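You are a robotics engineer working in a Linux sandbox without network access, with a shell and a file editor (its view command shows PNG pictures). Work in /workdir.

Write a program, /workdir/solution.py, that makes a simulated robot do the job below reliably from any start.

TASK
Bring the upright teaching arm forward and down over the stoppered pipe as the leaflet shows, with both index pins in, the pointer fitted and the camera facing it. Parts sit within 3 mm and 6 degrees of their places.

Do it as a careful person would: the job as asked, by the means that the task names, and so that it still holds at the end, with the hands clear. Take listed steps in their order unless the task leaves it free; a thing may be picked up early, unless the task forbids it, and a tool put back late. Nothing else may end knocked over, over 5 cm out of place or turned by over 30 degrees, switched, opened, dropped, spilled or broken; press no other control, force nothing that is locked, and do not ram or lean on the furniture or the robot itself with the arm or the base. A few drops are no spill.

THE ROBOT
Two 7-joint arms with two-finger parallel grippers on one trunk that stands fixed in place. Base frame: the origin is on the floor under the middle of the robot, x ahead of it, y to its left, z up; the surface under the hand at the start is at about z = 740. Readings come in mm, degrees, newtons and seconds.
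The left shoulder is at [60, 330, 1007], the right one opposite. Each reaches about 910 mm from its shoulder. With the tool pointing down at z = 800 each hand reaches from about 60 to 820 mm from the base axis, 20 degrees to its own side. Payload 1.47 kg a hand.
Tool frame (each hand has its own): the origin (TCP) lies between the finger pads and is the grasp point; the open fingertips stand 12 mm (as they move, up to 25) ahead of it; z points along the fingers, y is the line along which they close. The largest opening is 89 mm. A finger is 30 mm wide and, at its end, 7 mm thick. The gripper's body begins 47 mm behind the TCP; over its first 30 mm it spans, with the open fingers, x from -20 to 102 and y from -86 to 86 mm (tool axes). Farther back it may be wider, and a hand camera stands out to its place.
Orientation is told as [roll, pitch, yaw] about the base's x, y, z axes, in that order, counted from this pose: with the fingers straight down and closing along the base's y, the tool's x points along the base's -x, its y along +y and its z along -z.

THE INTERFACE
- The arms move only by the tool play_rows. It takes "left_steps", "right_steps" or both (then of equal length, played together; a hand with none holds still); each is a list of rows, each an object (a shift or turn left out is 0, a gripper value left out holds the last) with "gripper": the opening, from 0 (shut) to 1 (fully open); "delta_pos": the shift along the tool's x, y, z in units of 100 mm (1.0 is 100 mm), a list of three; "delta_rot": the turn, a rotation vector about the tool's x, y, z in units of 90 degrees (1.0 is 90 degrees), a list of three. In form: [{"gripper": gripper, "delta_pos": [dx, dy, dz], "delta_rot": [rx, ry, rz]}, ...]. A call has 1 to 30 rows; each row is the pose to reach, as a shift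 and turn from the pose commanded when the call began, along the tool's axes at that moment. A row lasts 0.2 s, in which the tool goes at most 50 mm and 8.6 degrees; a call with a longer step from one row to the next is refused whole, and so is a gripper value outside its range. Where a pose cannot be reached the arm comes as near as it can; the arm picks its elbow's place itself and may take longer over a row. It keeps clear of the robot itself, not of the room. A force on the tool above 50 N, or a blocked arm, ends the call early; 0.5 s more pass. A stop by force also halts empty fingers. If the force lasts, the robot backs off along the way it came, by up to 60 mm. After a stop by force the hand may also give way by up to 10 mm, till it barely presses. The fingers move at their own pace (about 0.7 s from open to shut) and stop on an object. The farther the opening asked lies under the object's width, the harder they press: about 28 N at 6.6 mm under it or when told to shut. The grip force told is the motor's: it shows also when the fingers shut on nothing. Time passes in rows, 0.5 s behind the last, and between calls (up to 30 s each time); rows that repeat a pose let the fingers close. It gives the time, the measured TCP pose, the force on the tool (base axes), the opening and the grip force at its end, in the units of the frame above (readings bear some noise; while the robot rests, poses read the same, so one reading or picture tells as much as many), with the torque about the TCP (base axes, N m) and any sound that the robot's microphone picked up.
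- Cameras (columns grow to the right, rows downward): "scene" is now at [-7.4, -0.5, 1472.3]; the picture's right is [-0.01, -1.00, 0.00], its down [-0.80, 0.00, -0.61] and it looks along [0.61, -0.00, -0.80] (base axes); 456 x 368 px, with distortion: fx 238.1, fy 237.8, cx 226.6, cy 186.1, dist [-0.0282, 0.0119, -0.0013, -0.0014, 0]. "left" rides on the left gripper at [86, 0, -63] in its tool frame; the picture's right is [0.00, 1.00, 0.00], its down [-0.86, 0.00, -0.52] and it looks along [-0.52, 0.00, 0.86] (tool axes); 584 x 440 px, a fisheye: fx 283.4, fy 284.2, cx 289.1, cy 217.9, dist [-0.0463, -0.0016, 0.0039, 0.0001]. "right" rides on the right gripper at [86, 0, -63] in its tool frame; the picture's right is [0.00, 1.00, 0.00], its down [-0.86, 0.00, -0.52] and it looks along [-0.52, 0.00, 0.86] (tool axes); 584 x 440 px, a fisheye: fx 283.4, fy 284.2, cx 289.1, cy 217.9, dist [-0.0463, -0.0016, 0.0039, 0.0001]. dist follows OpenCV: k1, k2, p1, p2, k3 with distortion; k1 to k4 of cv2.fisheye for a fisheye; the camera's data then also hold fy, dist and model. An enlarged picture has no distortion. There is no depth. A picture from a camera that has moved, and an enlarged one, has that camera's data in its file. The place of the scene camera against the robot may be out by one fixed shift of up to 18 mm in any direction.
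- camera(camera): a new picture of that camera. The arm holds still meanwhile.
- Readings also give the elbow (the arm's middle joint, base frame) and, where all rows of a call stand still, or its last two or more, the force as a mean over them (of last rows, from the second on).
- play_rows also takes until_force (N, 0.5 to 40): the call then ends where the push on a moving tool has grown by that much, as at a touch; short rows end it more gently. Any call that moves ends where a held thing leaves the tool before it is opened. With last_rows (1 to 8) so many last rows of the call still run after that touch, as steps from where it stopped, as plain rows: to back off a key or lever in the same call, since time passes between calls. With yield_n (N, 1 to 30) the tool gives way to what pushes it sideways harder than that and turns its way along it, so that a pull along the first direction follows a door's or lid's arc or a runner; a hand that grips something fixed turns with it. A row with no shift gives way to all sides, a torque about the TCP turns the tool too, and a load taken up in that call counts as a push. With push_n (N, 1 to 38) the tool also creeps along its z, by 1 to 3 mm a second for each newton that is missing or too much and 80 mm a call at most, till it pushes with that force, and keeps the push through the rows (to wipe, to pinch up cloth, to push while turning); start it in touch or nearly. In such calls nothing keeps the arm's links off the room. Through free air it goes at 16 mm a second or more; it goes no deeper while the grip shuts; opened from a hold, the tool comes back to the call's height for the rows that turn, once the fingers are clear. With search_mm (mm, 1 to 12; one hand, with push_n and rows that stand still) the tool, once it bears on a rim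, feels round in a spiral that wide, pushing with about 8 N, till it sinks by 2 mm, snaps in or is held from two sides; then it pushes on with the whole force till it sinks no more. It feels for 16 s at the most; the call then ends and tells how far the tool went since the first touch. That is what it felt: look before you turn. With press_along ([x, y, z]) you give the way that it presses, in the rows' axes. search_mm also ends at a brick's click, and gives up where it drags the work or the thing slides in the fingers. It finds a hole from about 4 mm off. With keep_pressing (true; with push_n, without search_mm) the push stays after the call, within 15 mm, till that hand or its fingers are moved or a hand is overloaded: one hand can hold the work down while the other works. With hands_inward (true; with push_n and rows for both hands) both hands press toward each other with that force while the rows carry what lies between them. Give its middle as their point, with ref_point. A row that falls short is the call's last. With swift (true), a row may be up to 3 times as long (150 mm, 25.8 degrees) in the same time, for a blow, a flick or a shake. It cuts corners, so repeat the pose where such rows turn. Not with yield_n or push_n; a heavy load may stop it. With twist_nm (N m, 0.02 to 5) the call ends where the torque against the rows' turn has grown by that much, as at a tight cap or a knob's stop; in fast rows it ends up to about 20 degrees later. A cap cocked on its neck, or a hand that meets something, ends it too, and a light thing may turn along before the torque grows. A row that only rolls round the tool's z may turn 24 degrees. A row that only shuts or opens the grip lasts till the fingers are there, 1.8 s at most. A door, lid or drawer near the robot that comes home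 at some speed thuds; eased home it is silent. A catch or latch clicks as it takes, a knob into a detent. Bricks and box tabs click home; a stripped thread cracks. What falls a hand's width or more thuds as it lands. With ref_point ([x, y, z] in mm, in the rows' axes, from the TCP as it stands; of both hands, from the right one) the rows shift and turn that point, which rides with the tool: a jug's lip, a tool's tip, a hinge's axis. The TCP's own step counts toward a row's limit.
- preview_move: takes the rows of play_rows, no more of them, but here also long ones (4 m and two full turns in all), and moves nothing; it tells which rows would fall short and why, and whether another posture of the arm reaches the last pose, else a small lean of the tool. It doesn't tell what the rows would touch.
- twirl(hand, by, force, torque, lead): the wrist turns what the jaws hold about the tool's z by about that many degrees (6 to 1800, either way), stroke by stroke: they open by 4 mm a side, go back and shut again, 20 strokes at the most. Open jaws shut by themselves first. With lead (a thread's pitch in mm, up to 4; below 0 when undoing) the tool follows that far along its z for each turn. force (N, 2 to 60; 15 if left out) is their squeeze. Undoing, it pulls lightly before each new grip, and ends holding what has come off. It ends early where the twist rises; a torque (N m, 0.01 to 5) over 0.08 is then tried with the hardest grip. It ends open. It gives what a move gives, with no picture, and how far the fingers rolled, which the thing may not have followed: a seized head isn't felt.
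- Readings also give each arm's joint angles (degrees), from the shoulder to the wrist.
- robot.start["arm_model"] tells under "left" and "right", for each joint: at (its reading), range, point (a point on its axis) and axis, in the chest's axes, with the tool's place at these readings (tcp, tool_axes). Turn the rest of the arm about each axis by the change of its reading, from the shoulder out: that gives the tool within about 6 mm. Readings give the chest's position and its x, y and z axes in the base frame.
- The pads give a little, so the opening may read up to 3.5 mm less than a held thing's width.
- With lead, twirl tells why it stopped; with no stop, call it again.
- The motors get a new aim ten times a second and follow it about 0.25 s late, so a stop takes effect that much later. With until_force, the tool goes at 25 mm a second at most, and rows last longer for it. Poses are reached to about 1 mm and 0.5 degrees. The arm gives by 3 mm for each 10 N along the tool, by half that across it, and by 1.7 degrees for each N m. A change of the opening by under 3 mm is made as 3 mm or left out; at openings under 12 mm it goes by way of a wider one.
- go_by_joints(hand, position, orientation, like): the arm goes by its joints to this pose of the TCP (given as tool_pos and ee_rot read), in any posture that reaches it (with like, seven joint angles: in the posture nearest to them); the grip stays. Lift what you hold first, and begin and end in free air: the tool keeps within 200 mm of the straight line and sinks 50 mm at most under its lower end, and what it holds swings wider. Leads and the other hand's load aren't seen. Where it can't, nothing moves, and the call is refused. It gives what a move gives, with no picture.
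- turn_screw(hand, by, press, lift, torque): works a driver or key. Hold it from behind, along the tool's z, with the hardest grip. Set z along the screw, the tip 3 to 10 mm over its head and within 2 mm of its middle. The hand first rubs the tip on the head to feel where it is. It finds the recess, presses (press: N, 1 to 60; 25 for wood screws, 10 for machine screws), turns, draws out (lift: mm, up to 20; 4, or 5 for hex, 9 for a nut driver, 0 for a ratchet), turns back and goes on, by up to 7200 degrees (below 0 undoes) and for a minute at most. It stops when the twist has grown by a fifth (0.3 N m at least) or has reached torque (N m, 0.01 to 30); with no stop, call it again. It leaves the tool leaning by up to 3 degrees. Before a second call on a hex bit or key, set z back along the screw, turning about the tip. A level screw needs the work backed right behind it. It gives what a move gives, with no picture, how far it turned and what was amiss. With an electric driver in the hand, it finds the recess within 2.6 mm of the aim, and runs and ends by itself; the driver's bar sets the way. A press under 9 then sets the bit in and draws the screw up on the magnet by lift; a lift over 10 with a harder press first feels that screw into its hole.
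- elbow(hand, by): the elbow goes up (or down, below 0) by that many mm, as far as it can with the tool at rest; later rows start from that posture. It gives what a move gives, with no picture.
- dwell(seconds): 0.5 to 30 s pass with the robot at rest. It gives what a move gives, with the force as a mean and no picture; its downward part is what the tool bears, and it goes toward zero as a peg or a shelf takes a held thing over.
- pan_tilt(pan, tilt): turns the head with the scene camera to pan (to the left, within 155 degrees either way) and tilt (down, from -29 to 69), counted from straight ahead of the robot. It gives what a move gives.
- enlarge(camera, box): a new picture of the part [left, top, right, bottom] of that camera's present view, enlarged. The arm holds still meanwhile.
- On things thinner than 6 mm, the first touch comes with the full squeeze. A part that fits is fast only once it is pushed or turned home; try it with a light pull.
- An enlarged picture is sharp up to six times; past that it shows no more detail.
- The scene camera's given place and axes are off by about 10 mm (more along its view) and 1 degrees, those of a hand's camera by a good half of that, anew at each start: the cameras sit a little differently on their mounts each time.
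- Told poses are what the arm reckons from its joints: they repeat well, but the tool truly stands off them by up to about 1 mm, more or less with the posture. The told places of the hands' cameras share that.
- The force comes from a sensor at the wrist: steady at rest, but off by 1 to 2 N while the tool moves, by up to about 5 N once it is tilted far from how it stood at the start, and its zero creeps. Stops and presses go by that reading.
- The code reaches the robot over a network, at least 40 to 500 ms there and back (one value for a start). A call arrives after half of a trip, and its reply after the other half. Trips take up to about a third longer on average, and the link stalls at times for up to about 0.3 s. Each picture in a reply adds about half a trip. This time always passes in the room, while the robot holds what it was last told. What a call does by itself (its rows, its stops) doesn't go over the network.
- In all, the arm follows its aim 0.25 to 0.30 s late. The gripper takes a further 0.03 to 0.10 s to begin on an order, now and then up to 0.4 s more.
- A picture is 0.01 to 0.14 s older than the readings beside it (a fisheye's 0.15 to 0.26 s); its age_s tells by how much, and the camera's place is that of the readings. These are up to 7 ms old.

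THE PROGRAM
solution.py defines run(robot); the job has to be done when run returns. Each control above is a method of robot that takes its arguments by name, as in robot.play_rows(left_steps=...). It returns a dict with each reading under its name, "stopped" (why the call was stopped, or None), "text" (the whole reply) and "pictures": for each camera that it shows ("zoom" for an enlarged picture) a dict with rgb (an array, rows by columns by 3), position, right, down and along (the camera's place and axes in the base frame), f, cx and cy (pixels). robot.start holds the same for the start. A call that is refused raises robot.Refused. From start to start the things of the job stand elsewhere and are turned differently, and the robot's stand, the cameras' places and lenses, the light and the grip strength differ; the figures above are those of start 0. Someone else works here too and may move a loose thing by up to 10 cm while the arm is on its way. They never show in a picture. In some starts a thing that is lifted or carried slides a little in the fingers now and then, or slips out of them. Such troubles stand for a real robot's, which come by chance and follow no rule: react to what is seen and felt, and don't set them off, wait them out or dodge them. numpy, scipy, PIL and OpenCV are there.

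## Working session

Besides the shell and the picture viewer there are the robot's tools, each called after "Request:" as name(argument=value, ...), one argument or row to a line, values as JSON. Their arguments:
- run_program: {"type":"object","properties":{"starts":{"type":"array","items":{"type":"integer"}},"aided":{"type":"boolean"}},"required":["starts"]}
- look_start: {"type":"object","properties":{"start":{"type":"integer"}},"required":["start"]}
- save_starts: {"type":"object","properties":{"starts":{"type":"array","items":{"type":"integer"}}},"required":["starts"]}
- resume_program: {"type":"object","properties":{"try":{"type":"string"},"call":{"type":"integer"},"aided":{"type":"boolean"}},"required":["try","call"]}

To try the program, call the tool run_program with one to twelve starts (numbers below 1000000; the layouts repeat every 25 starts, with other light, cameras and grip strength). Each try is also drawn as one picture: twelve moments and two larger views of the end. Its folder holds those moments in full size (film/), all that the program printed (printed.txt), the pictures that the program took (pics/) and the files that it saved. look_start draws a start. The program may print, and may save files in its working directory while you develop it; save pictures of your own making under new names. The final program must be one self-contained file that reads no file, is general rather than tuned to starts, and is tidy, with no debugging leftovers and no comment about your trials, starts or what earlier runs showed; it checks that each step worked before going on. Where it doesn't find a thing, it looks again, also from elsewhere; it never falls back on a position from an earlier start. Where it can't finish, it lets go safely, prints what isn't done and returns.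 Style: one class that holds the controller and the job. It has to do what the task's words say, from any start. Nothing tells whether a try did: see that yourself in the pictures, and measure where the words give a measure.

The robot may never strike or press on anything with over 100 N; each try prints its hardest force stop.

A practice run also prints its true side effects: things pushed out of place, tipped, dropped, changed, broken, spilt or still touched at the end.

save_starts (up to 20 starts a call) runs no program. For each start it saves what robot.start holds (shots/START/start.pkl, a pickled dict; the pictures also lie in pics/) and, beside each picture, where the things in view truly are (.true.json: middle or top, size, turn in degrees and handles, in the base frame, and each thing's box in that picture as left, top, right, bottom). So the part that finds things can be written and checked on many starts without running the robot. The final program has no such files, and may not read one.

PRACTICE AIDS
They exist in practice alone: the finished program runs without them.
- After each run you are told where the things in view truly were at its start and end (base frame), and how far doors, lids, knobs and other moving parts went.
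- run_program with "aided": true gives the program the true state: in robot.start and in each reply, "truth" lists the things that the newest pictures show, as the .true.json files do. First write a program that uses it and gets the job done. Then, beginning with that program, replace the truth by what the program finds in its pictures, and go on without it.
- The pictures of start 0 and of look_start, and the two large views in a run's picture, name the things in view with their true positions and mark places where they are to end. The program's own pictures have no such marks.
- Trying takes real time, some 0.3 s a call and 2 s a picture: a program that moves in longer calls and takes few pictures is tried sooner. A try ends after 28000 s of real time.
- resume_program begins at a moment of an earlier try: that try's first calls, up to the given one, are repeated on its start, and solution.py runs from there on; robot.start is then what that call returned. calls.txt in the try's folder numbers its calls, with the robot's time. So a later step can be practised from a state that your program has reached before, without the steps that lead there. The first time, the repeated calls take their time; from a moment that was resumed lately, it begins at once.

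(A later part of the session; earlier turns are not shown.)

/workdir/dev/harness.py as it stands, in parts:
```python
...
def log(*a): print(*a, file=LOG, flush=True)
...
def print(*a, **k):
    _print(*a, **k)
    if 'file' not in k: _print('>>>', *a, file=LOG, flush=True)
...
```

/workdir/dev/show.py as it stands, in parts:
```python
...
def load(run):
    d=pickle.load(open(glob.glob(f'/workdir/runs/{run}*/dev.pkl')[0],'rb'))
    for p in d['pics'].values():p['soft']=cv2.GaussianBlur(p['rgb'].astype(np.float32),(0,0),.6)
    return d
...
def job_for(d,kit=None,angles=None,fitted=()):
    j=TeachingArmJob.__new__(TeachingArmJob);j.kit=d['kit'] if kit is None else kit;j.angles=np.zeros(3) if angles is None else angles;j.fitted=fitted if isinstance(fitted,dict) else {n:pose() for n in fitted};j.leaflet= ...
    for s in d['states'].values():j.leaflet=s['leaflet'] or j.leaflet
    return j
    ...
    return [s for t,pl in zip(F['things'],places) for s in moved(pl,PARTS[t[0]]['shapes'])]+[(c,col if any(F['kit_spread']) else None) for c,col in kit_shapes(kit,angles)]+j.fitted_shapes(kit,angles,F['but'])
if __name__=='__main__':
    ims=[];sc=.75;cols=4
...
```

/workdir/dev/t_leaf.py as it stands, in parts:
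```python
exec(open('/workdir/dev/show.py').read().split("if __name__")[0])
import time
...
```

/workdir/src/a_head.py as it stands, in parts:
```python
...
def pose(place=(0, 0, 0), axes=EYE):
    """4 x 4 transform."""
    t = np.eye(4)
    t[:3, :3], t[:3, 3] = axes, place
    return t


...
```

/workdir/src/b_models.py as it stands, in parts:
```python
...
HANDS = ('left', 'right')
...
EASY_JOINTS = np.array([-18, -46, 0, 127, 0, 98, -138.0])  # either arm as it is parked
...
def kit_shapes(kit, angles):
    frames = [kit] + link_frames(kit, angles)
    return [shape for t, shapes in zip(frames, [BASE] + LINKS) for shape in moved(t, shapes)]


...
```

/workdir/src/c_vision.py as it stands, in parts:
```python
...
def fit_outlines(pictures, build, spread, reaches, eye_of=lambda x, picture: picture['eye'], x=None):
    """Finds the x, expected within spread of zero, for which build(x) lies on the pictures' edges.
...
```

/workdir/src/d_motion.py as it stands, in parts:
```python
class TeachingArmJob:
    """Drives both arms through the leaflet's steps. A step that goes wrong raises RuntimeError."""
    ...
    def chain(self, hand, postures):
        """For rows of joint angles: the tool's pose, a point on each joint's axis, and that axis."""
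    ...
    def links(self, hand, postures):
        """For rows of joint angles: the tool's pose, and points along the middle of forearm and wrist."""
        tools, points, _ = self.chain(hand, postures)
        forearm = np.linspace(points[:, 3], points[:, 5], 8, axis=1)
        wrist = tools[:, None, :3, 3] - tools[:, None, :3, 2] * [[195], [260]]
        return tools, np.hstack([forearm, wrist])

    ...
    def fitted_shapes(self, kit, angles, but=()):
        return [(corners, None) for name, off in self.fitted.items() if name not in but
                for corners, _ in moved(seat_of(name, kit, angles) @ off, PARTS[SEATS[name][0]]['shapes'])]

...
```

Request:
run_program(
  starts=[6,7,8,10,34,25],
  aided=true,
)

```text
start 6: the program ran to its end; ended at 596 s after 362 calls; force stops 0; side effects: none; picture: runs/026_start6/film.png
truly, at the start (base frame, mm): index pin middle [476.0, 112.0, 748.0], turned -110.0 degrees; index pin middle [493.0, 2.0, 748.0], turned -92.0 degrees; practice pipe middle [403.0, 47.0, 758.0], turned 17.0 degrees; pipe stopper middle [589.0, 367.0, 748.0], turned 177.0 degrees; mast camera middle [466.0, -83.0, 752.0], turned 21.0 degrees; teach pointer middle [498.0, -205.0, 797.0], turned -67.0 degrees; teaching wrist middle [627.0, 160.0, 1039.0], turned to -0.0 degrees (shut -10.0, open 95.0); teaching forearm middle [657.0, 160.0, 973.0], turned to -0.0 degrees (shut -10.0, open 95.0); teaching upper arm middle [628.0, 160.0, 896.0], turned to -0.0 degrees (shut -10.0, open 55.0); tool holder middle [530.0, -192.0, 754.0], turned -67.0 degrees
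truly, at the end (base frame, mm): index pin middle [600.0, 141.0, 844.0], turned -90.0 degrees; index pin middle [634.0, 61.0, 896.0], turned -90.0 degrees; practice pipe middle [623.0, -4.0, 770.0], turned 32.0 degrees; pipe stopper middle [623.0, -4.0, 788.0], turned 178.0 degrees; mast camera middle [668.0, -54.0, 787.0], turned -89.0 degrees; teach pointer middle [623.0, -4.0, 854.0], turned -67.0 degrees; yellow hose plug middle [468.0, -509.0, 747.0], turned 90.0 degrees
truly, parts that move: teaching wrist turns from -10 (shut) to 95 (open) degrees: -0 at the start, -0 to 71.3 on the way, 71.3 at the end; teaching forearm turns from -10 (shut) to 95 (open) degrees: -0 at the start, -0 to 70.6 on the way, 70 at the end; teaching upper arm turns from -10 (shut) to 55 (open) degrees: -0 at the start, -0 to 41.2 on the way, 39.9 at the end
The teaching arm is set up.
real 282s, robot 596s, 362 calls

start 7: the program ran to its end; ended at 496 s after 333 calls; force stops 0; side effects: none; picture: runs/026_start7/film.png
truly, at the start (base frame, mm): index pin middle [528.0, 136.0, 748.0], turned -59.0 degrees; index pin middle [483.0, -80.0, 748.0], turned -83.0 degrees; practice pipe middle [440.0, 121.0, 758.0], turned 102.0 degrees; pipe stopper middle [475.0, -27.0, 748.0], turned 42.0 degrees; mast camera middle [465.0, -205.0, 752.0], turned -68.0 degrees; teach pointer middle [543.0, -249.0, 797.0], turned -94.0 degrees; teaching wrist middle [627.0, 60.0, 1039.0], turned to -0.0 degrees (shut -10.0, open 95.0); teaching forearm middle [657.0, 60.0, 973.0], turned to -0.0 degrees (shut -10.0, open 95.0); teaching upper arm middle [628.0, 60.0, 896.0], turned to -0.0 degrees (shut -10.0, open 55.0); tool holder middle [576.0, -252.0,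 754.0], turned -94.0 degrees
truly, at the end (base frame, mm): index pin middle [600.0, 40.0, 844.0], turned -90.0 degrees; index pin middle [634.0, -39.0, 895.0], turned -90.0 degrees; practice pipe middle [623.0, -105.0, 770.0], turned 92.0 degrees; pipe stopper middle [624.0, -104.0, 788.0], turned -8.0 degrees; mast camera middle [382.0, 20.0, 775.0], turned -45.0 degrees; teach pointer middle [623.0, -104.0, 852.0], turned -99.0 degrees; teaching upper arm middle [628.0, 12.0, 879.0], turned to 40.2 degrees (shut -10.0, open 55.0); teaching wrist middle [627.0, -105.0, 864.0], turned to 71.0 degrees (shut -10.0, open 95.0); teaching forearm middle [657.0, -49.0, 892.0], turned to 70.4 degrees (shut -10.0, open 95.0); tool holder middle [576.0, -252.0, 754.0], turned -94.0 degrees
truly, parts that move: teaching wrist turns from -10 (shut) to 95 (open) degrees: -0 at the start, -0.5 to 71 on the way, 71 at the end; teaching forearm turns from -10 (shut) to 95 (open) degrees: -0 at the start, -0 to 70.9 on the way, 70.4 at the end; teaching upper arm turns from -10 (shut) to 55 (open) degrees: -0 at the start, -0 to 41.2 on the way, 40.2 at the end
Trying again: the fingers missed the stopper.
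Trying again: it found no way there; nothing moved.
Trying again: it found no way there; nothing moved.
Trying again: it found no way there; nothing moved.
Trying again: it found no way there; nothing moved.
Trying again: it found no way there; nothing moved.
Giving up: it found no way there; nothing moved. Not done: camera.
The hand could not be taken clear: there is no clear way out for the right hand.
real 247s, robot 494s, 333 calls

start 8: the program ran to its end; ended at 601 s after 368 calls; force stops 0; side effects: none; picture: runs/026_start8/film.png
truly, at the start (base frame, mm): index pin middle [502.0, 132.0, 748.0], turned -73.0 degrees; index pin middle [501.0, -4.0, 748.0], turned -86.0 degrees; practice pipe middle [433.0, 217.0, 758.0], turned -171.0 degrees; pipe stopper middle [544.0, 260.0, 748.0], turned -153.0 degrees; mast camera middle [508.0, -184.0, 752.0], turned -98.0 degrees; teach pointer middle [605.0, -119.0, 797.0], turned -90.0 degrees; teaching wrist middle [627.0, 160.0, 1039.0], turned to -0.0 degrees (shut -10.0, open 95.0); teaching forearm middle [657.0, 160.0, 973.0], turned to -0.0 degrees (shut -10.0, open 95.0); teaching upper arm middle [628.0, 160.0, 896.0], turned to -0.0 degrees (shut -10.0, open 55.0); tool holder middle [639.0, -119.0, 754.0], turned -90.0 degrees
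truly, at the end (base frame, mm): index pin middle [601.0, 140.0, 845.0], turned -90.0 degrees; index pin middle [634.0, 60.0, 895.0], turned -90.0 degrees; practice pipe middle [623.0, -4.0, 770.0], turned -148.0 degrees; pipe stopper middle [623.0, -4.0, 788.0], turned 25.0 degrees; mast camera middle [668.0, -54.0, 787.0], turned -89.0 degrees; teach pointer middle [623.0, -4.0, 852.0], turned -89.0 degrees; yellow hose plug middle [468.0, -509.0, 747.0], turned 90.0 degrees
truly, parts that move: teaching wrist turns from -10 (shut) to 95 (open) degrees: -0 at the start, -0 to 71.1 on the way, 71.1 at the end; teaching forearm turns from -10 (shut) to 95 (open) degrees: -0 at the start, -0 to 70.4 on the way, 70.4 at the end; teaching upper arm turns from -10 (shut) to 55 (open) degrees: -0 at the start, -0 to 40.7 on the way, 40.3 at the end
Trying again: the fingers missed the pipe.
Trying again: the stopper slipped out of the fingers.
The teaching arm is set up.
real 283s, robot 601s, 368 calls

start 10: the program ran to its end; ended at 540 s after 355 calls; force stops 0; side effects: none; picture: runs/026_start10/film.png
truly, at the start (base frame, mm): index pin middle [460.0, 67.0, 748.0], turned -73.0 degrees; index pin middle [489.0, -104.0, 748.0], turned -93.0 degrees; practice pipe middle [426.0, -6.0, 758.0], turned 68.0 degrees; pipe stopper middle [541.0, 358.0, 748.0], turned 65.0 degrees; mast camera middle [504.0, -195.0, 752.0], turned 145.0 degrees; teach pointer middle [541.0, -238.0, 797.0], turned -64.0 degrees; teaching wrist middle [627.0, 110.0, 1039.0], turned to -0.0 degrees (shut -10.0, open 95.0); teaching forearm middle [657.0, 110.0, 973.0], turned to -0.0 degrees (shut -10.0, open 95.0); teaching upper arm middle [628.0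, 110.0, 896.0], turned to -0.0 degrees (shut -10.0, open 55.0); tool holder middle [572.0, -224.0, 754.0], turned -64.0 degrees
truly, at the end (base frame, mm): index pin middle [600.0, 91.0, 845.0], turned -90.0 degrees; index pin middle [634.0, 11.0, 895.0], turned -90.0 degrees; practice pipe middle [623.0, -54.0, 770.0], turned 68.0 degrees; pipe stopper middle [623.0, -54.0, 788.0], turned 79.0 degrees; mast camera middle [668.0, -104.0, 787.0], turned -90.0 degrees; teach pointer middle [623.0, -55.0, 853.0], turned -62.0 degrees
truly, parts that move: teaching wrist turns from -10 (shut) to 95 (open) degrees: -0 at the start, -0 to 71.4 on the way, 70.1 at the end; teaching forearm turns from -10 (shut) to 95 (open) degrees: -0 at the start, -0 to 70.6 on the way, 70 at the end; teaching upper arm turns from -10 (shut) to 55 (open) degrees: -0 at the start, -0 to 40.7 on the way, 40.2 at the end
The teaching arm is set up.
real 263s, robot 540s, 355 calls

start 34: the program ran to its end; ended at 489 s after 313 calls; force stops 0; side effects: none; picture: runs/026_start34/film.png
truly, at the start (base frame, mm): index pin middle [443.0, -36.0, 748.0], turned -111.0 degrees; index pin middle [460.0, 37.0, 748.0], turned -62.0 degrees; practice pipe middle [617.0, 221.0, 758.0], turned -75.0 degrees; pipe stopper middle [674.0, 174.0, 748.0], turned 9.0 degrees; mast camera middle [677.0, -274.0, 752.0], turned 43.0 degrees; teach pointer middle [524.0, -294.0, 797.0], turned -68.0 degrees; teaching wrist middle [627.0, 60.0, 1039.0], turned to -0.0 degrees (shut -10.0, open 95.0); teaching forearm middle [657.0, 60.0, 973.0], turned to -0.0 degrees (shut -10.0, open 95.0); tool holder middle [555.0, -282.0, 754.0], turned -68.0 degrees; teaching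 upper arm middle [628.0, 60.0, 896.0], turned to -0.0 degrees (shut -10.0, open 55.0)
truly, at the end (base frame, mm): index pin middle [634.0, -39.0, 896.0], turned -90.0 degrees; index pin middle [600.0, 40.0, 845.0], turned -90.0 degrees; practice pipe middle [622.0, -105.0, 770.0], turned -61.0 degrees; pipe stopper middle [623.0, -106.0, 788.0], turned 7.0 degrees; mast camera middle [668.0, -154.0, 787.0], turned -90.0 degrees; teach pointer middle [623.0, -104.0, 852.0], turned -71.0 degrees
truly, parts that move: teaching wrist turns from -10 (shut) to 95 (open) degrees: -0 at the start, -0 to 70.2 on the way, 70.2 at the end; teaching forearm turns from -10 (shut) to 95 (open) degrees: -0 at the start, -0 to 70.6 on the way, 70.6 at the end; teaching upper arm turns from -10 (shut) to 55 (open) degrees: -0 at the start, -0.1 to 40 on the way, 40 at the end
The teaching arm is set up.
real 249s, robot 489s, 313 calls

start 25: the program ran to its end; ended at 545 s after 297 calls; force stops 0; side effects: none; picture: runs/026_start25/film.png
truly, at the start (base frame, mm): index pin middle [465.0, 4.0, 748.0], turned -79.0 degrees; index pin middle [504.0, -114.0, 748.0], turned -91.0 degrees; practice pipe middle [535.0, 235.0, 758.0], turned 150.0 degrees; pipe stopper middle [761.0, 150.0, 748.0], turned -145.0 degrees; mast camera middle [401.0, -145.0, 752.0], turned -157.0 degrees; teach pointer middle [659.0, -262.0, 797.0], turned -83.0 degrees; teaching wrist middle [627.0, 110.0, 1039.0], turned to -0.0 degrees (shut -10.0, open 95.0); teaching forearm middle [657.0, 110.0, 973.0], turned to -0.0 degrees (shut -10.0, open 95.0); teaching upper arm middle [628.0, 110.0, 896.0], turned to -0.0 degrees (shut -10.0, open 55.0)
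truly, at the end (base frame, mm): index pin middle [600.0, 90.0, 845.0], turned -90.0 degrees; index pin middle [634.0, 10.0, 895.0], turned -90.0 degrees; practice pipe middle [623.0, -55.0, 770.0], turned 149.0 degrees; pipe stopper middle [623.0, -55.0, 788.0], turned -145.0 degrees; mast camera middle [668.0, -105.0, 787.0], turned -90.0 degrees; teach pointer middle [623.0, -55.0, 853.0], turned -78.0 degrees
truly, parts that move: teaching wrist turns from -10 (shut) to 95 (open) degrees: -0 at the start, -0 to 70.4 on the way, 70.2 at the end; teaching forearm turns from -10 (shut) to 95 (open) degrees: -0 at the start, -0 to 70 on the way, 70 at the end; teaching upper arm turns from -10 (shut) to 55 (open) degrees: -0 at the start, -0 to 40.3 on the way, 40.3 at the end
The teaching arm is set up.
real 251s, robot 545s, 297 calls
```

```bash
cd /workdir && python3 dev/brief.py 026 | cut -c1-330; awk '/STEP install camera/{on=1} on' runs/026_start7/log.txt | sed -E 's/ +/ /g' | cut -c1-330 | sed -n '12,34p'
```

```text
== 026_start10
prep@0: poin.81 pipe.78 pin.74 pin.68 stop.63 came.62
pipe@43: Pl(t0 a0 o53) I[-0  0.8 0.3]
stop@65: Pl(t0 a0 o54) I[-0.3 0.6 -1.2]
swin0@94: M[39.9 0 0.2|39.9 0.1 0] swin1@116: M[40.2 68.9 -0|40.3 68.8 0.2] swin2@132: M[40 68.1 71.3|40.1 68 71.3]
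true@150: M[40.1 68.1 71.2|40.1 68 71.3] M[40.1 70.1 71.2|40.1 70 71.3]
shoupin@171: Pl(t0 a0 o40) I[-0.4 0  1.5]
elbopin@193: Pl(t0 a0 o40) I[0.6 -1.8 14.1] I[0.9 -2  13.9] I[0.4 -0.8 0.4]
true@221: M[40.3 70.3 70.9|40.4 70.2 71.3]s37 M[39.7 70.4 71.2|39.8 70.3 71.3]
poin@245: Pr(t0 a0 o40) I[-1  -0.4 0.6]
true@268: M[40 70.7 71.3|40 70.6 71.4] M[40.1 70.3 68.3|40.1 70.2 68.3] M[40.2 70 70.2|40.2 70 70.1]
came@311: Pr(t-20 a0 o70) T#325 Pr(t0 a0 o70) I[0.1 1.7 -2.1] !!The teaching arm is set up.
== 026_start25
prep@0: pin.79 poin.78 stop.74 pin.74 pipe.63 came.53 came.41
pipe@41: Pl(t0 a0 o53) I[-0.2 0.4 0]
stop@64: Pl(t-7 a0 o38) I[0  0.3 -0.6]
swin0@95: M[39.2 0 0.1|39.2 0.1 0] swin1@116: M[39.8 69.5 0.1|39.8 69.4 0.2] swin2@132: M[39.8 69.4 70.3|39.8 69.3 70.3]
true@150: M[39.8 69.4 70.7|39.8 69.3 70.3]
shoupin@155: Pl(t0 a0 o40) I[-0.9 -0.6 1.3]
elbopin@177: Pl(t0 a0 o40) I[0.6 -2.6 14.5] I[1  -2.9 14.1] I[0.4 -1  0.6]
true@205: M[40.1 69.6 70.3|40 69.6 70.3]
poin@214: Pr(t0 a0 o40) I[-1  -0.3 0.1]
true@237: M[40.3 70.1 70.2|40.3 70 70.2]
came@245: Pl(t40 a0 o70) T#263 Pr(t0 a0 o70) I[-0.3 1.2 -2.5] !!The teaching arm is set up.
== 026_start34
prep@0: stop.75 poin.75 pin.73 came.72 pin.70 pipe.65
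pipe@41: Pl(t0 a0 o53) I[-0.7 0.3 0.6]
stop@64: Pl(t-7 a0 o54) I[-0.6 0.1 -0]
swin0@94: M[39 0.1 0.1|39.1 0.1 0] swin1@115: M[39.4 70.1 -0.2|39.5 70 0.2] swin2@132: M[39.4 69.9 70|39.4 69.8 70.1]
true@150: M[39.4 69.9 70.1|39.4 69.8 70.1]
shoupin@155: Pl(t0 a0 o40) I[-1  -0.9 1.1]
elbopin@178: Pl(t0 a0 o40) Pl(t0 a0 o40) I[0.9 -1.4 13.7] I[1.7 -1.8 12.6] I[0.1 -1.1 0.4]
true@209: M[39.6 70.1 70|39.7 70 70.1]
poin@217: Pr(t0 a0 o40) I[-0.9 0.5 0.7]
true@239: M[39.9 70.8 70.1|40 70.6 70.2]
came@246: Pr(t0 a0 o70) T#265 Pr(t40 a0 o70) T#285 Pr(t0 a0 o70) I[0.1 1.4 -2] !!The teaching arm is set up.
== 026_start6
prep@0: pin.79 stop.78 pin.77 poin.71 pipe.64 came.58
pipe@42: Pl(t0 a0 o53) I[-0.1 0.8 0.5]
stop@64: Pl(t0 a0 o54) I[-0.4 0.9 -0.5]
swin0@91: M[39.8 0.2 0.1|39.8 0.1 0] swin1@111: M[41.1 68 0|41.1 67.9 0.2] swin2@127: M[40.6 67.5 71.4|40.6 67.5 71.3]
true@145: M[40.5 67.6 71.2|40.6 67.5 71.3] M[40.6 70.6 71.5|40.6 70.6 71.3] M[40.6 69.4 71.1|40.6 69.3 71.3] M[40.1 69.5 71.1|40.1 69.5 71.3]
shoupin@196: Pl(t0 a0 o40) I[-0.7 -0.6 1]
elbopin@218: Pl(t0 a0 o40) I[0.5 -2.3 14.6] I[0.3 -3.4 12.1] I[-0  -0.9 0.4]
true@245: M[40.3 69.7 69.4|40.4 69.7 71.3] M[39.7 69.9 71.2|39.7 69.8 71.3]
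poin@269: Pr(t0 a0 o40) I[-0.8 -0.1 0.8]
true@291: M[39.9 70.1 71.1|39.9 70 71.3]
came@299: Pr(t0 a0 o70) T#313 Pr(t-20 a0 o70) T#331 Pr(t0 a0 o70) I[-0.2 2.3 -2.1] !!The teaching arm is set up.
== 026_start7
prep@0: poin.79 stop.76 pipe.71 pin.64 pin.63 came.55
pipe@41: Pl(t0 a0 o53) I[0  0.7 0.6]
stop@62: Pl(t7 a0 o54) !!the fingers missed the stopper. Pl(t7 a0 o54) I[0.7 0.6 -0.6]
swin0@93: M[39.6 0.1 0.2|39.6 0.1 0] swin1@114: M[40.5 68.8 -0.1|40.6 68.6 0.2] swin2@130: M[40.2 68.3 70.9|40.2 68.3 70.9]
true@148: M[40.2 68.4 70.9|40.2 68.3 70.9] M[40.2 70.7 70.9|40.2 70.6 70.9] M[40.3 69.8 71|40.3 69.7 70.9] M[40.6 69.9 70.9|40.6 69.8 70.9] M[39.6 70 70.8|39.7 69.9 70.9]
shoupin@217: Pl(t0 a0 o40) I[-0.5 -0.5 1.2]
elbopin@240: Pl(t0 a0 o40) I[0.9 -2.1 13.9] I[1.2 -2.4 13.2] I[0.2 -1.1 -0]
true@267: M[39.5 70.4 71|39.9 70.1 70.9]
poin@275: Pr(t0 a0 o40) I[-0.5 -0.1 0.4]
true@297: M[40.1 70.6 71|40.2 70.4 71]
came@306: Pr(t-20 a-8 o54) T#323 Pr(t0 a0 o70) REFUSED !!it found no way there; nothing moved. Pr(t0 a0 o70) REFUSED !!it found no way there; nothing moved. Pr(t0 a0 o70) REFUSED !!it found no way there; nothing moved. Pr(t0 a0 o70) REFUSED !!it found no way there; nothing moved. Pr(t0 a0 o70) REFUSED !!it found no way there; no
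== 026_start8
prep@0: poin.81 stop.76 pin.74 pipe.71 pin.71 came.58
pipe@42: Pl(t0 a0 o53) !!the fingers missed the pipe. Pl(t0 a0 o53) I[0  0.7 0]
stop@74: Pl(t0 a0 o54) STOP#88 !!the stopper slipped out of the fingers. Pl(t0 a8 o38) Pl(t0 a8 o38) I[0  0.6 -1.3]
swin0@114: M[39.1 0.1 0|39.2 0.1 0] swin1@134: M[40.1 69 0.1|40.1 68.9 0.2] swin2@150: M[40 68.4 71|40 68.4 71]
true@168: M[40 68.5 71|40 68.4 71] M[40 70.2 70.9|40.1 70 71]
shoupin@188: Pl(t0 a0 o40) I[-0.5 -0.6 0.8]
elbopin@210: Pl(t0 a0 o40) I[1  -2  14.5] I[1.1 -1.8 15.1] I[0.2 -0.9 0.3]
true@237: M[40.3 70.2 71.3|40.3 70.2 71] M[40.5 70.4 71|40.5 70.3 71] M[39.9 70.5 70.9|39.9 70.4 71] M[40 70.1 71.2|40 70 71]
poin@291: Pr(t0 a0 o40) I[-1.1 0.3 1.3]
true@313: M[40.3 70.5 71.2|40.3 70.4 71.1]
came@320: Pr(t-20 a0 o70) T#338 Pr(t0 a0 o70) I[-0.5 1.8 -2.7] !!The teaching arm is set up.
 #313 t473 pl r 1 [ 472.7 -221.4 769.2] [ 0. -20. 112.] F [ 0.4 -0.4 -0.5] op 53.6 J [12, 17, -4, 132, 32, 41, 49] 
 #314 t474 pl r 1 [ 472.8 -221.4 769.3] [ 0. -20. 112.] F [ 0.3 -0.5 -0.4] op 48.1 J [12, 17, -4, 132, 32, 41, 49] 
 #315 t476 pl r 8 [ 472.6 -221.7 824.5] [ 0. -20. 112.] F [ 0.2 -0.6 -0.9] op 48.1 J [12, 9, -6, 132, 28, 48, 54] 
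 #316 t478 go r 0 [ 471.9 -221.6 999.8] [ 0. -20. 112.] F [ 0.2 -0.1 -1. ] op 48.1 J [11, -5, -6, 118, 19, 75, 66] dJ3 
 #317 t479 go r 0 [ 432.4 -221.6 1000.4] [ 0. -20. 112.] F [ 0.1 -0.2 -0.9] op 48.1 J [11, -13, -6, 126, 19, 74, 67] dJ4 
 #318 t481 go r 0 [ 395.7 -146.7 917. ] [ 29. 26. 130.] F [-0.1 0. -0.6] op 48.1 J [32, 11, 10, 114, -23, 88, 108] dJ4 
 #319 t483 go r 0 [371.1 32.2 891. ] [ 0. 70. 135.] F [-0.8 -0.7 0.3] op 48.1 J [58, 35, 20, 102, -62, 102, 146] dJ1 
 #320 t484 go r 0 [370.1 32.2 816.6] [ 1. 70. 135.] F [-0.2 -0.6 0.2] op 48.1 J [60, 44, 18, 100, -63, 98, 152] dJ2 
 fit49 fit [321] ['camera', array([-1.4, -0.3, 1.4, -0.2, -0.2, -0.4])] share [86.4 0. 0. 0. 0. ]
 fit50 fit [321] ['camera', array([-1.1, -0.3, 1.2, -0.1, -0.2, -0.3])] share [86.8 0. 0. 0. 0. ]
 #322 t486 pl r 4 {'until_force': 5} [369.8 32.6 802.8] [ -1. 70. 134.] F [-0.7 -0.7 0.1] op 48.1 J [60, 45, 18, 100, -63, 98, 154] 
 #323 t488 pl r 14 {'until_force': 2.5} [369.8 32.9 795.9] [ -1. 70. 134.] F [-0.2 -1. 1.5] op 48.1 J [60, 46, 18, 100, -64, 97, 155] stopped in row 11 (right hand): the force on the tool changed by as much as was asked; the commanded pose now lies on the row's line, as far along as 
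 #324 t490 pl r 1 [369.7 32.9 795.9] [ -1. 70. 134.] F [-0.5 -1.3 0.7] op 52.8 J [60, 46, 18, 100, -64, 97, 155] 
 #325 t490 pl r 1 [369.8 32.9 795.9] [ -1. 70. 134.] F [-0.4 -1. 0.7] op 72.8 J [60, 46, 18, 100, -64, 97, 155] 
 #326 t493 pl r 8 [327. 75.7 817.9] [ -1. 70. 134.] F [-0.4 -1. 0.7] op 72.8 J [66, 49, 19, 91, -60, 104, 153] 
 pick camera ('right', (array([-0.7, -0.7, -0. ]), 0, 0), 70) 0.3s
 #327 t494 go r 0 [327. 75.1 891.1] [ -1. 70. 134.] F [-0.5 -0.8 0.7] op 72.8 J [66, 40, 20, 93, -59, 108, 147] dJ1 
 REFUSED go_by_joints {'hand': 'right', 'position': [306.85136655924583, 75.13481938067724, 890.7973401979102], 'orientation': [-1.2872088718927568, 69.932838758573, 133.5621473603195], 'like': [66.5768057550109, 40.042928 it found no way there; nothing moved
>>> Trying again: it found no way there; nothing moved.
 pick camera ('right', (array([-0.7, -0.7, -0. ]), 0, 0), 70) 0.6s
 REFUSED go_by_joints {'hand': 'right', 'position': [307.1320791867481, 74.75032188113056, 891.6286665549563], 'orientation': [-1.4760766749600658, 69.82537440647987, 133.36193160489654], 'like': [66.99614313946532, 39.691 it found no way there; nothing moved
>>> Trying again: it found no way there; nothing moved.
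 pick camera ('right', (array([-0.7, -0.7, -0. ]), 0, 0), 70) 0.5s
```

```bash
cd /workdir && export OMP_NUM_THREADS=1; cat > dev/t_self.py <<'X'
exec(open('/workdir/dev/show.py').read().split("if __name__")[0])
import re
def seg(p,a,b):
    t=np.clip((p-a)@(b-a)/((b-a)@(b-a)),0,1);return norm(p-a-t[...,None]*(b-a),axis=-1)
rows=[]
for f in sorted(glob.glob('/workdir/runs/02[4-6]*/log.txt')):
    d=pickle.load(open(f.replace('log.txt','dev.pkl'),'rb'));st=d['states'][0]
    j=TeachingArmJob.__new__(TeachingArmJob);j.__dict__.update(st)
    for l in open(f):
        m=re.match(r"\s+#(\d+) t\d+ go (\w).* J (\[.*?\])",l);r=re.search(r"REFUSED.*'hand': '(\w).*'position': (\[.*?\])",l)
        if not m:continue
        if int(m[1])<3:continue
        h={'l':'left','r':'right'}[m[2]];o=HANDS[h=='left'];q=np.array(eval(m[3]),float)
        tool,L=j.links(h,q[None]);P=j.chain(o,EASY_JOINTS[None])[1][0];S=j.chain(h,q[None])[1][0]
        col=seg(L[0],P[1]*(1,1,0),P[1]).min();up=seg(L[0],P[1],P[3]).min();fo=seg(L[0],P[3],P[5]).min();own=seg(L[0][3:],S[1]*(1,1,0),S[1]).min()
        rows.append((min(col,up,fo),own,col,up,fo,f.split('/')[-2],m[1],q.tolist(),L[0][-3:].round().tolist()))
    
print(P.round())
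for r in sorted(rows)[:8]:print(np.array(r[:5]).round(),*r[5:])
for r in sorted(rows,key=lambda r:r[1])[:3]:print(np.array(r[:5]).round(),*r[5:])
X
python3 dev/t_self.py
```

```text
[[  60.  330. 1007.]
 [  60.  330. 1007.]
 [-140.  265. 1211.]
 [-106.  276. 1248.]
 [ 205.  377. 1379.]
 [ 205.  377. 1379.]
 [ 278.  401. 1283.]]
[121. 377. 121. 124. 316.] 026_start7 327 [66.0, 40.0, 20.0, 93.0, -59.0, 108.0, 147.0] [[144.0, 194.0, 1036.0], [193.0, 205.0, 959.0], [150.0, 248.0, 981.0]]
[151. 352. 151. 151. 328.] 026_start25 249 [60.0, 32.0, 19.0, 105.0, -59.0, 64.0, 130.0] [[182.0, -144.0, 1042.0], [195.0, -201.0, 971.0], [154.0, -213.0, 1020.0]]
[158. 349. 158. 158. 337.] 024_start0 317 [60.0, 32.0, 18.0, 106.0, -59.0, 63.0, 129.0] [[187.0, -139.0, 1036.0], [200.0, -196.0, 964.0], [159.0, -208.0, 1014.0]]
[158. 340. 174. 158. 256.] 025_start2 311 [63.0, 17.0, 25.0, 110.0, -64.0, 102.0, 135.0] [[100.0, 121.0, 1138.0], [153.0, 153.0, 1071.0], [100.0, 183.0, 1093.0]]
[162. 354. 162. 162. 338.] 026_start25 250 [59.0, 33.0, 18.0, 104.0, -60.0, 62.0, 128.0] [[199.0, -143.0, 1037.0], [212.0, -202.0, 968.0], [172.0, -213.0, 1018.0]]
[164. 352. 164. 164. 336.] 024_start0 318 [59.0, 32.0, 18.0, 105.0, -59.0, 62.0, 128.0] [[197.0, -140.0, 1041.0], [210.0, -199.0, 971.0], [170.0, -210.0, 1021.0]]
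[184. 362. 184. 210. 400.] 026_start7 320 [60.0, 44.0, 18.0, 100.0, -63.0, 98.0, 152.0] [[198.0, 157.0, 963.0], [240.0, 164.0, 882.0], [197.0, 207.0, 905.0]]
[191. 358. 191. 193. 362.] 026_start7 319 [58.0, 35.0, 20.0, 102.0, -62.0, 102.0, 146.0] [[198.0, 151.0, 1033.0], [247.0, 161.0, 956.0], [204.0, 205.0, 978.0]]
[359. 235. 364. 359. 428.] 026_start34 280 [72.0, -9.0, -8.0, 151.0, -80.0, 45.0, -52.0] [[183.0, -81.0, 1082.0], [192.0, -20.0, 1013.0], [142.0, -21.0, 1055.0]]
[476. 238. 476. 489. 574.] 025_start5 134 [24.0, 16.0, 21.0, 150.0, -135.0, 83.0, 165.0] [[265.0, -125.0, 966.0], [316.0, -106.0, 892.0], [251.0, -105.0, 892.0]]
[336. 242. 336. 337. 438.] 026_start6 335 [80.0, 2.0, -4.0, 149.0, -93.0, 66.0, 149.0] [[132.0, -42.0, 1036.0], [159.0, -3.0, 957.0], [97.0, -4.0, 979.0]]
```

View /workdir/runs/026_start7/film.png

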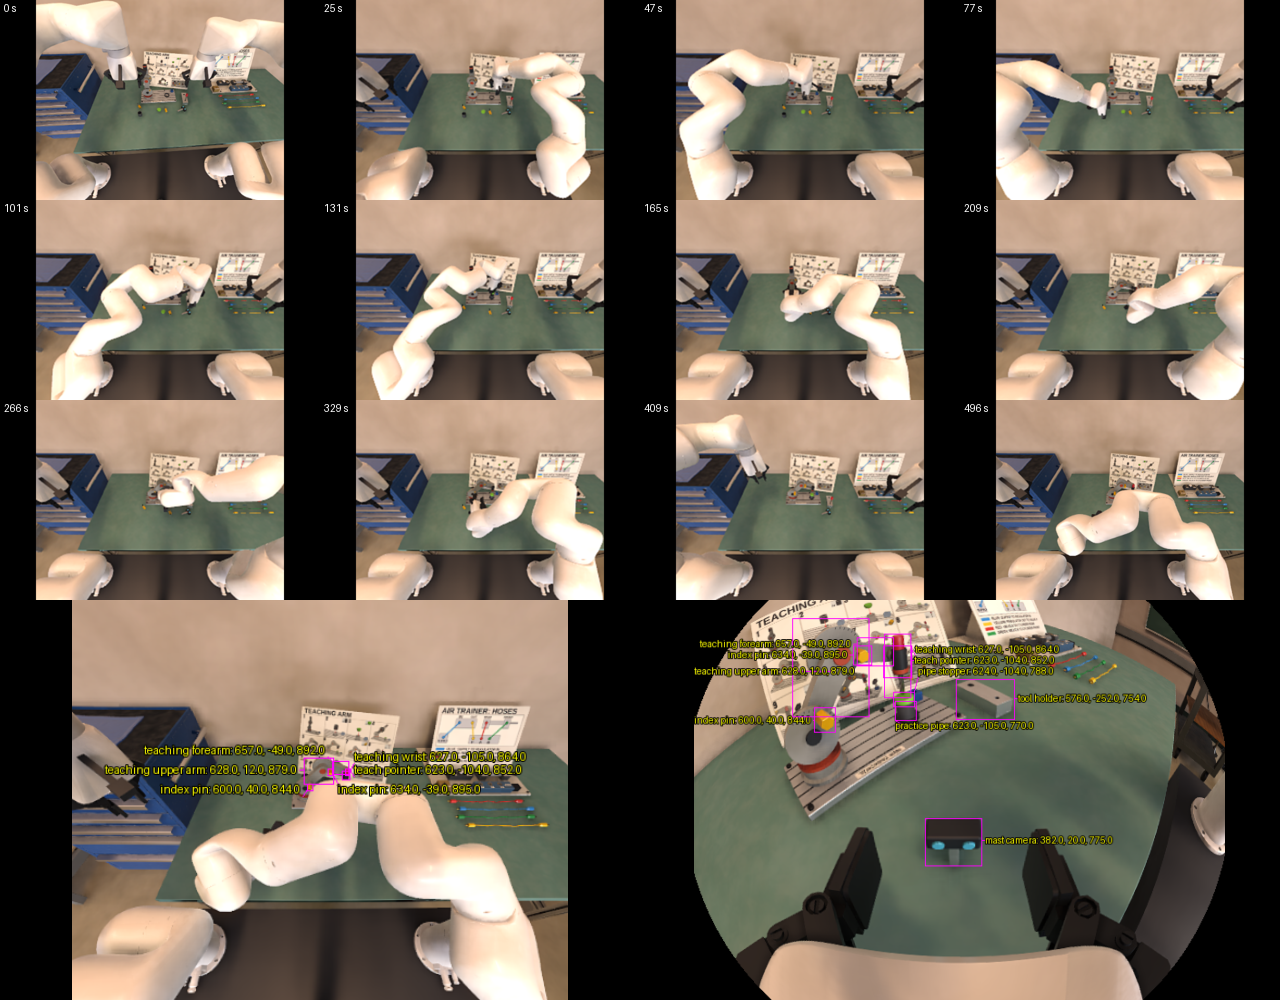

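```bash
cd /workdir && export OMP_NUM_THREADS=1; cat > dev/t_age.py <<'X'
exec(open('/workdir/dev/show.py').read().split("if __name__")[0])
for run in sys.argv[1:]:
    d=load(run);j=job_for(d);calls={int(l.split()[0]):l.split()[1:] for l in open(glob.glob(f'/workdir/runs/{run}*/calls.txt')[0]) if l.split()[0].isdigit()}
    for k,F in enumerate(d['fits']):
        if F['who']!='measure':continue
        kit,ang,_,sh=F['out'];out=[]
        shapes=kit_shapes(kit,ang)+job_for(d,fitted=F['fitted']).fitted_shapes(kit,ang)
        for n in F['pics']:
            p=d['pics'][n]
            x,h,m=fit_outlines([p],lambda x:shapes,(3,3,.01),(5,3,1.5,.8),lambda x,p:p['eye']@pose(x))
            out.append('%s a%.2f'%(x[:2].round(1),p.get('age_s',-1)))
        n=F['pics'][0];print(run,k,(sh*100).round(),*out,calls[n-1],calls[n][0])
X
python3 dev/t_age.py 026_start10 026_start6 026_start7 | sed -E 's/ +/ /g' | awk 'NR<=24'
```

```text
026_start10 12 [78. 91. 90. 76.] [0.4 0.4] a0.23 [-0. -0.] a0.21 [-0. 0.] a0.23 [ 0. -0.] a0.23 ['176.8', 's', 'play_rows'] 176.9
026_start10 13 [76. 90. 88. 72.] [0.4 0.4] a0.23 [ 0. -0.] a0.23 [0. 0.] a0.24 [-0. -0.] a0.23 ['204.3', 's', 'play_rows'] 204.4
026_start10 14 [78. 88. 83. 71.] [0.5 0.5] a0.23 [ 0. -0.] a0.23 [-0. 0.] a0.22 [-0. -0.] a0.24 ['236.2', 's', 'play_rows'] 236.3
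026_start10 15 [78. 90. 81. 70.] [0.4 0.4] a0.22 [ 0. -0.] a0.23 [-0. 0.] a0.22 [-0. -0.] a0.24 ['238.0', 's', 'go_by_joints'] 238.1
026_start10 16 [77. 88. 81. 72.] [0.5 0.5] a0.22 [ 0. -0.] a0.22 [-0. 0.] a0.23 [-0. -0.] a0.21 ['262.9', 's', 'play_rows'] 263.0
026_start10 35 [37. 83. 71. 57.] [-2.6 2.8] a0.22 [ 0.1 -0. ] a0.23 [-0.1 0. ] a0.21 [0.1 0. ] a0.23 ['347.1', 's', 'go_by_joints'] 347.1
026_start10 36 [78. 88. 84. 71.] [0.4 0.5] a0.22 [ 0. -0.] a0.23 [-0. 0.] a0.22 [-0. -0.] a0.24 ['369.1', 's', 'play_rows'] 369.1
026_start10 43 [77. 91. 81. 72.] [0.5 0.4] a0.24 [ 0. -0.] a0.21 [-0. 0.] a0.23 [-0. -0.] a0.22 ['411.8', 's', 'play_rows'] 411.9
026_start10 44 [76. 90. 80. 71.] [0.4 0.4] a0.23 [ 0. -0.] a0.22 [0. 0.] a0.23 [-0.1 -0.1] a0.21 ['439.9', 's', 'play_rows'] 440.0
026_start10 45 [76. 89. 78. 72.] [0.4 0.4] a0.22 [-0. -0.] a0.22 [0. 0.] a0.24 [-0. -0.1] a0.24 ['467.7', 's', 'play_rows'] 467.8
026_start6 12 [70. 87. 83. 76.] [0.5 0.5] a0.18 [ 0. -0.] a0.18 [-0. -0.] a0.18 [0. 0.] a0.17 ['181.9', 's', 'play_rows'] 182.0
026_start6 13 [69. 88. 73. 75.] [0.4 0.4] a0.18 [-0. -0.] a0.18 [0. 0.] a0.18 [-0.1 -0.1] a0.18 ['211.6', 's', 'play_rows'] 211.8
026_start6 14 [70. 90. 83. 70.] [0.4 0.4] a0.18 [-0. -0.] a0.17 [0. 0.] a0.20 [-0.1 -0.1] a0.19 ['245.3', 's', 'play_rows'] 245.4
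026_start6 15 [71. 88. 82. 70.] [0.4 0.5] a0.18 [ 0. -0.] a0.17 [-0. 0.] a0.19 [-0. -0.] a0.17 ['247.8', 's', 'go_by_joints'] 248.0
026_start6 16 [71. 88. 79. 71.] [0.4 0.5] a0.19 [-0. -0.] a0.18 [0. 0.] a0.17 [-0.1 -0. ] a0.18 ['273.6', 's', 'play_rows'] 273.7
026_start6 17 [70. 85. 78. 72.] [0.5 0.5] a0.17 [ 0. -0.] a0.18 [-0. 0.] a0.17 [ 0. -0.] a0.19 ['299.9', 's', 'play_rows'] 300.1
026_start6 18 [70. 90. 77. 72.] [0.4 0.4] a0.17 [-0. -0.] a0.18 [-0. 0.] a0.17 [ 0. -0.] a0.18 ['322.8', 's', 'play_rows'] 322.9
026_start6 40 [77. 84. 78. 58.] [0.8 0.1] a0.17 [-0. -0.] a0.17 [-0. 0.] a0.18 [0.1 0. ] a0.18 ['410.8', 's', 'go_by_joints'] 411.0
026_start6 41 [71. 88. 76. 70.] [0.5 0.6] a0.18 [ 0. -0.] a0.18 [-0. 0.] a0.19 [-0. -0.] a0.17 ['433.9', 's', 'play_rows'] 434.1
026_start6 48 [68. 89. 81. 73.] [0.4 0.5] a0.19 [-0. -0.] a0.17 [-0. 0.] a0.20 [-0. -0.] a0.17 ['478.1', 's', 'play_rows'] 478.3
026_start7 12 [74. 87. 86. 78.] [0.5 0.4] a0.19 [ 0. -0.] a0.19 [-0. 0.] a0.17 [ 0. -0.] a0.16 ['178.0', 's', 'play_rows'] 178.1
026_start7 13 [74. 85. 91. 72.] [0.5 0.5] a0.18 [ 0. -0.] a0.19 [-0. 0.] a0.17 [-0.1 -0. ] a0.19 ['205.1', 's', 'play_rows'] 205.2
026_start7 14 [75. 87. 84. 65.] [0.5 0.5] a0.19 [ 0. -0.] a0.17 [-0. 0.] a0.17 [-0. -0.] a0.18 ['238.5', 's', 'play_rows'] 238.6
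026_start7 15 [77. 88. 86. 65.] [0.5 0.5] a0.17 [ 0. -0.] a0.18 [-0. 0.] a0.18 [-0. -0.] a0.17 ['240.8', 's', 'go_by_joints'] 240.9
```

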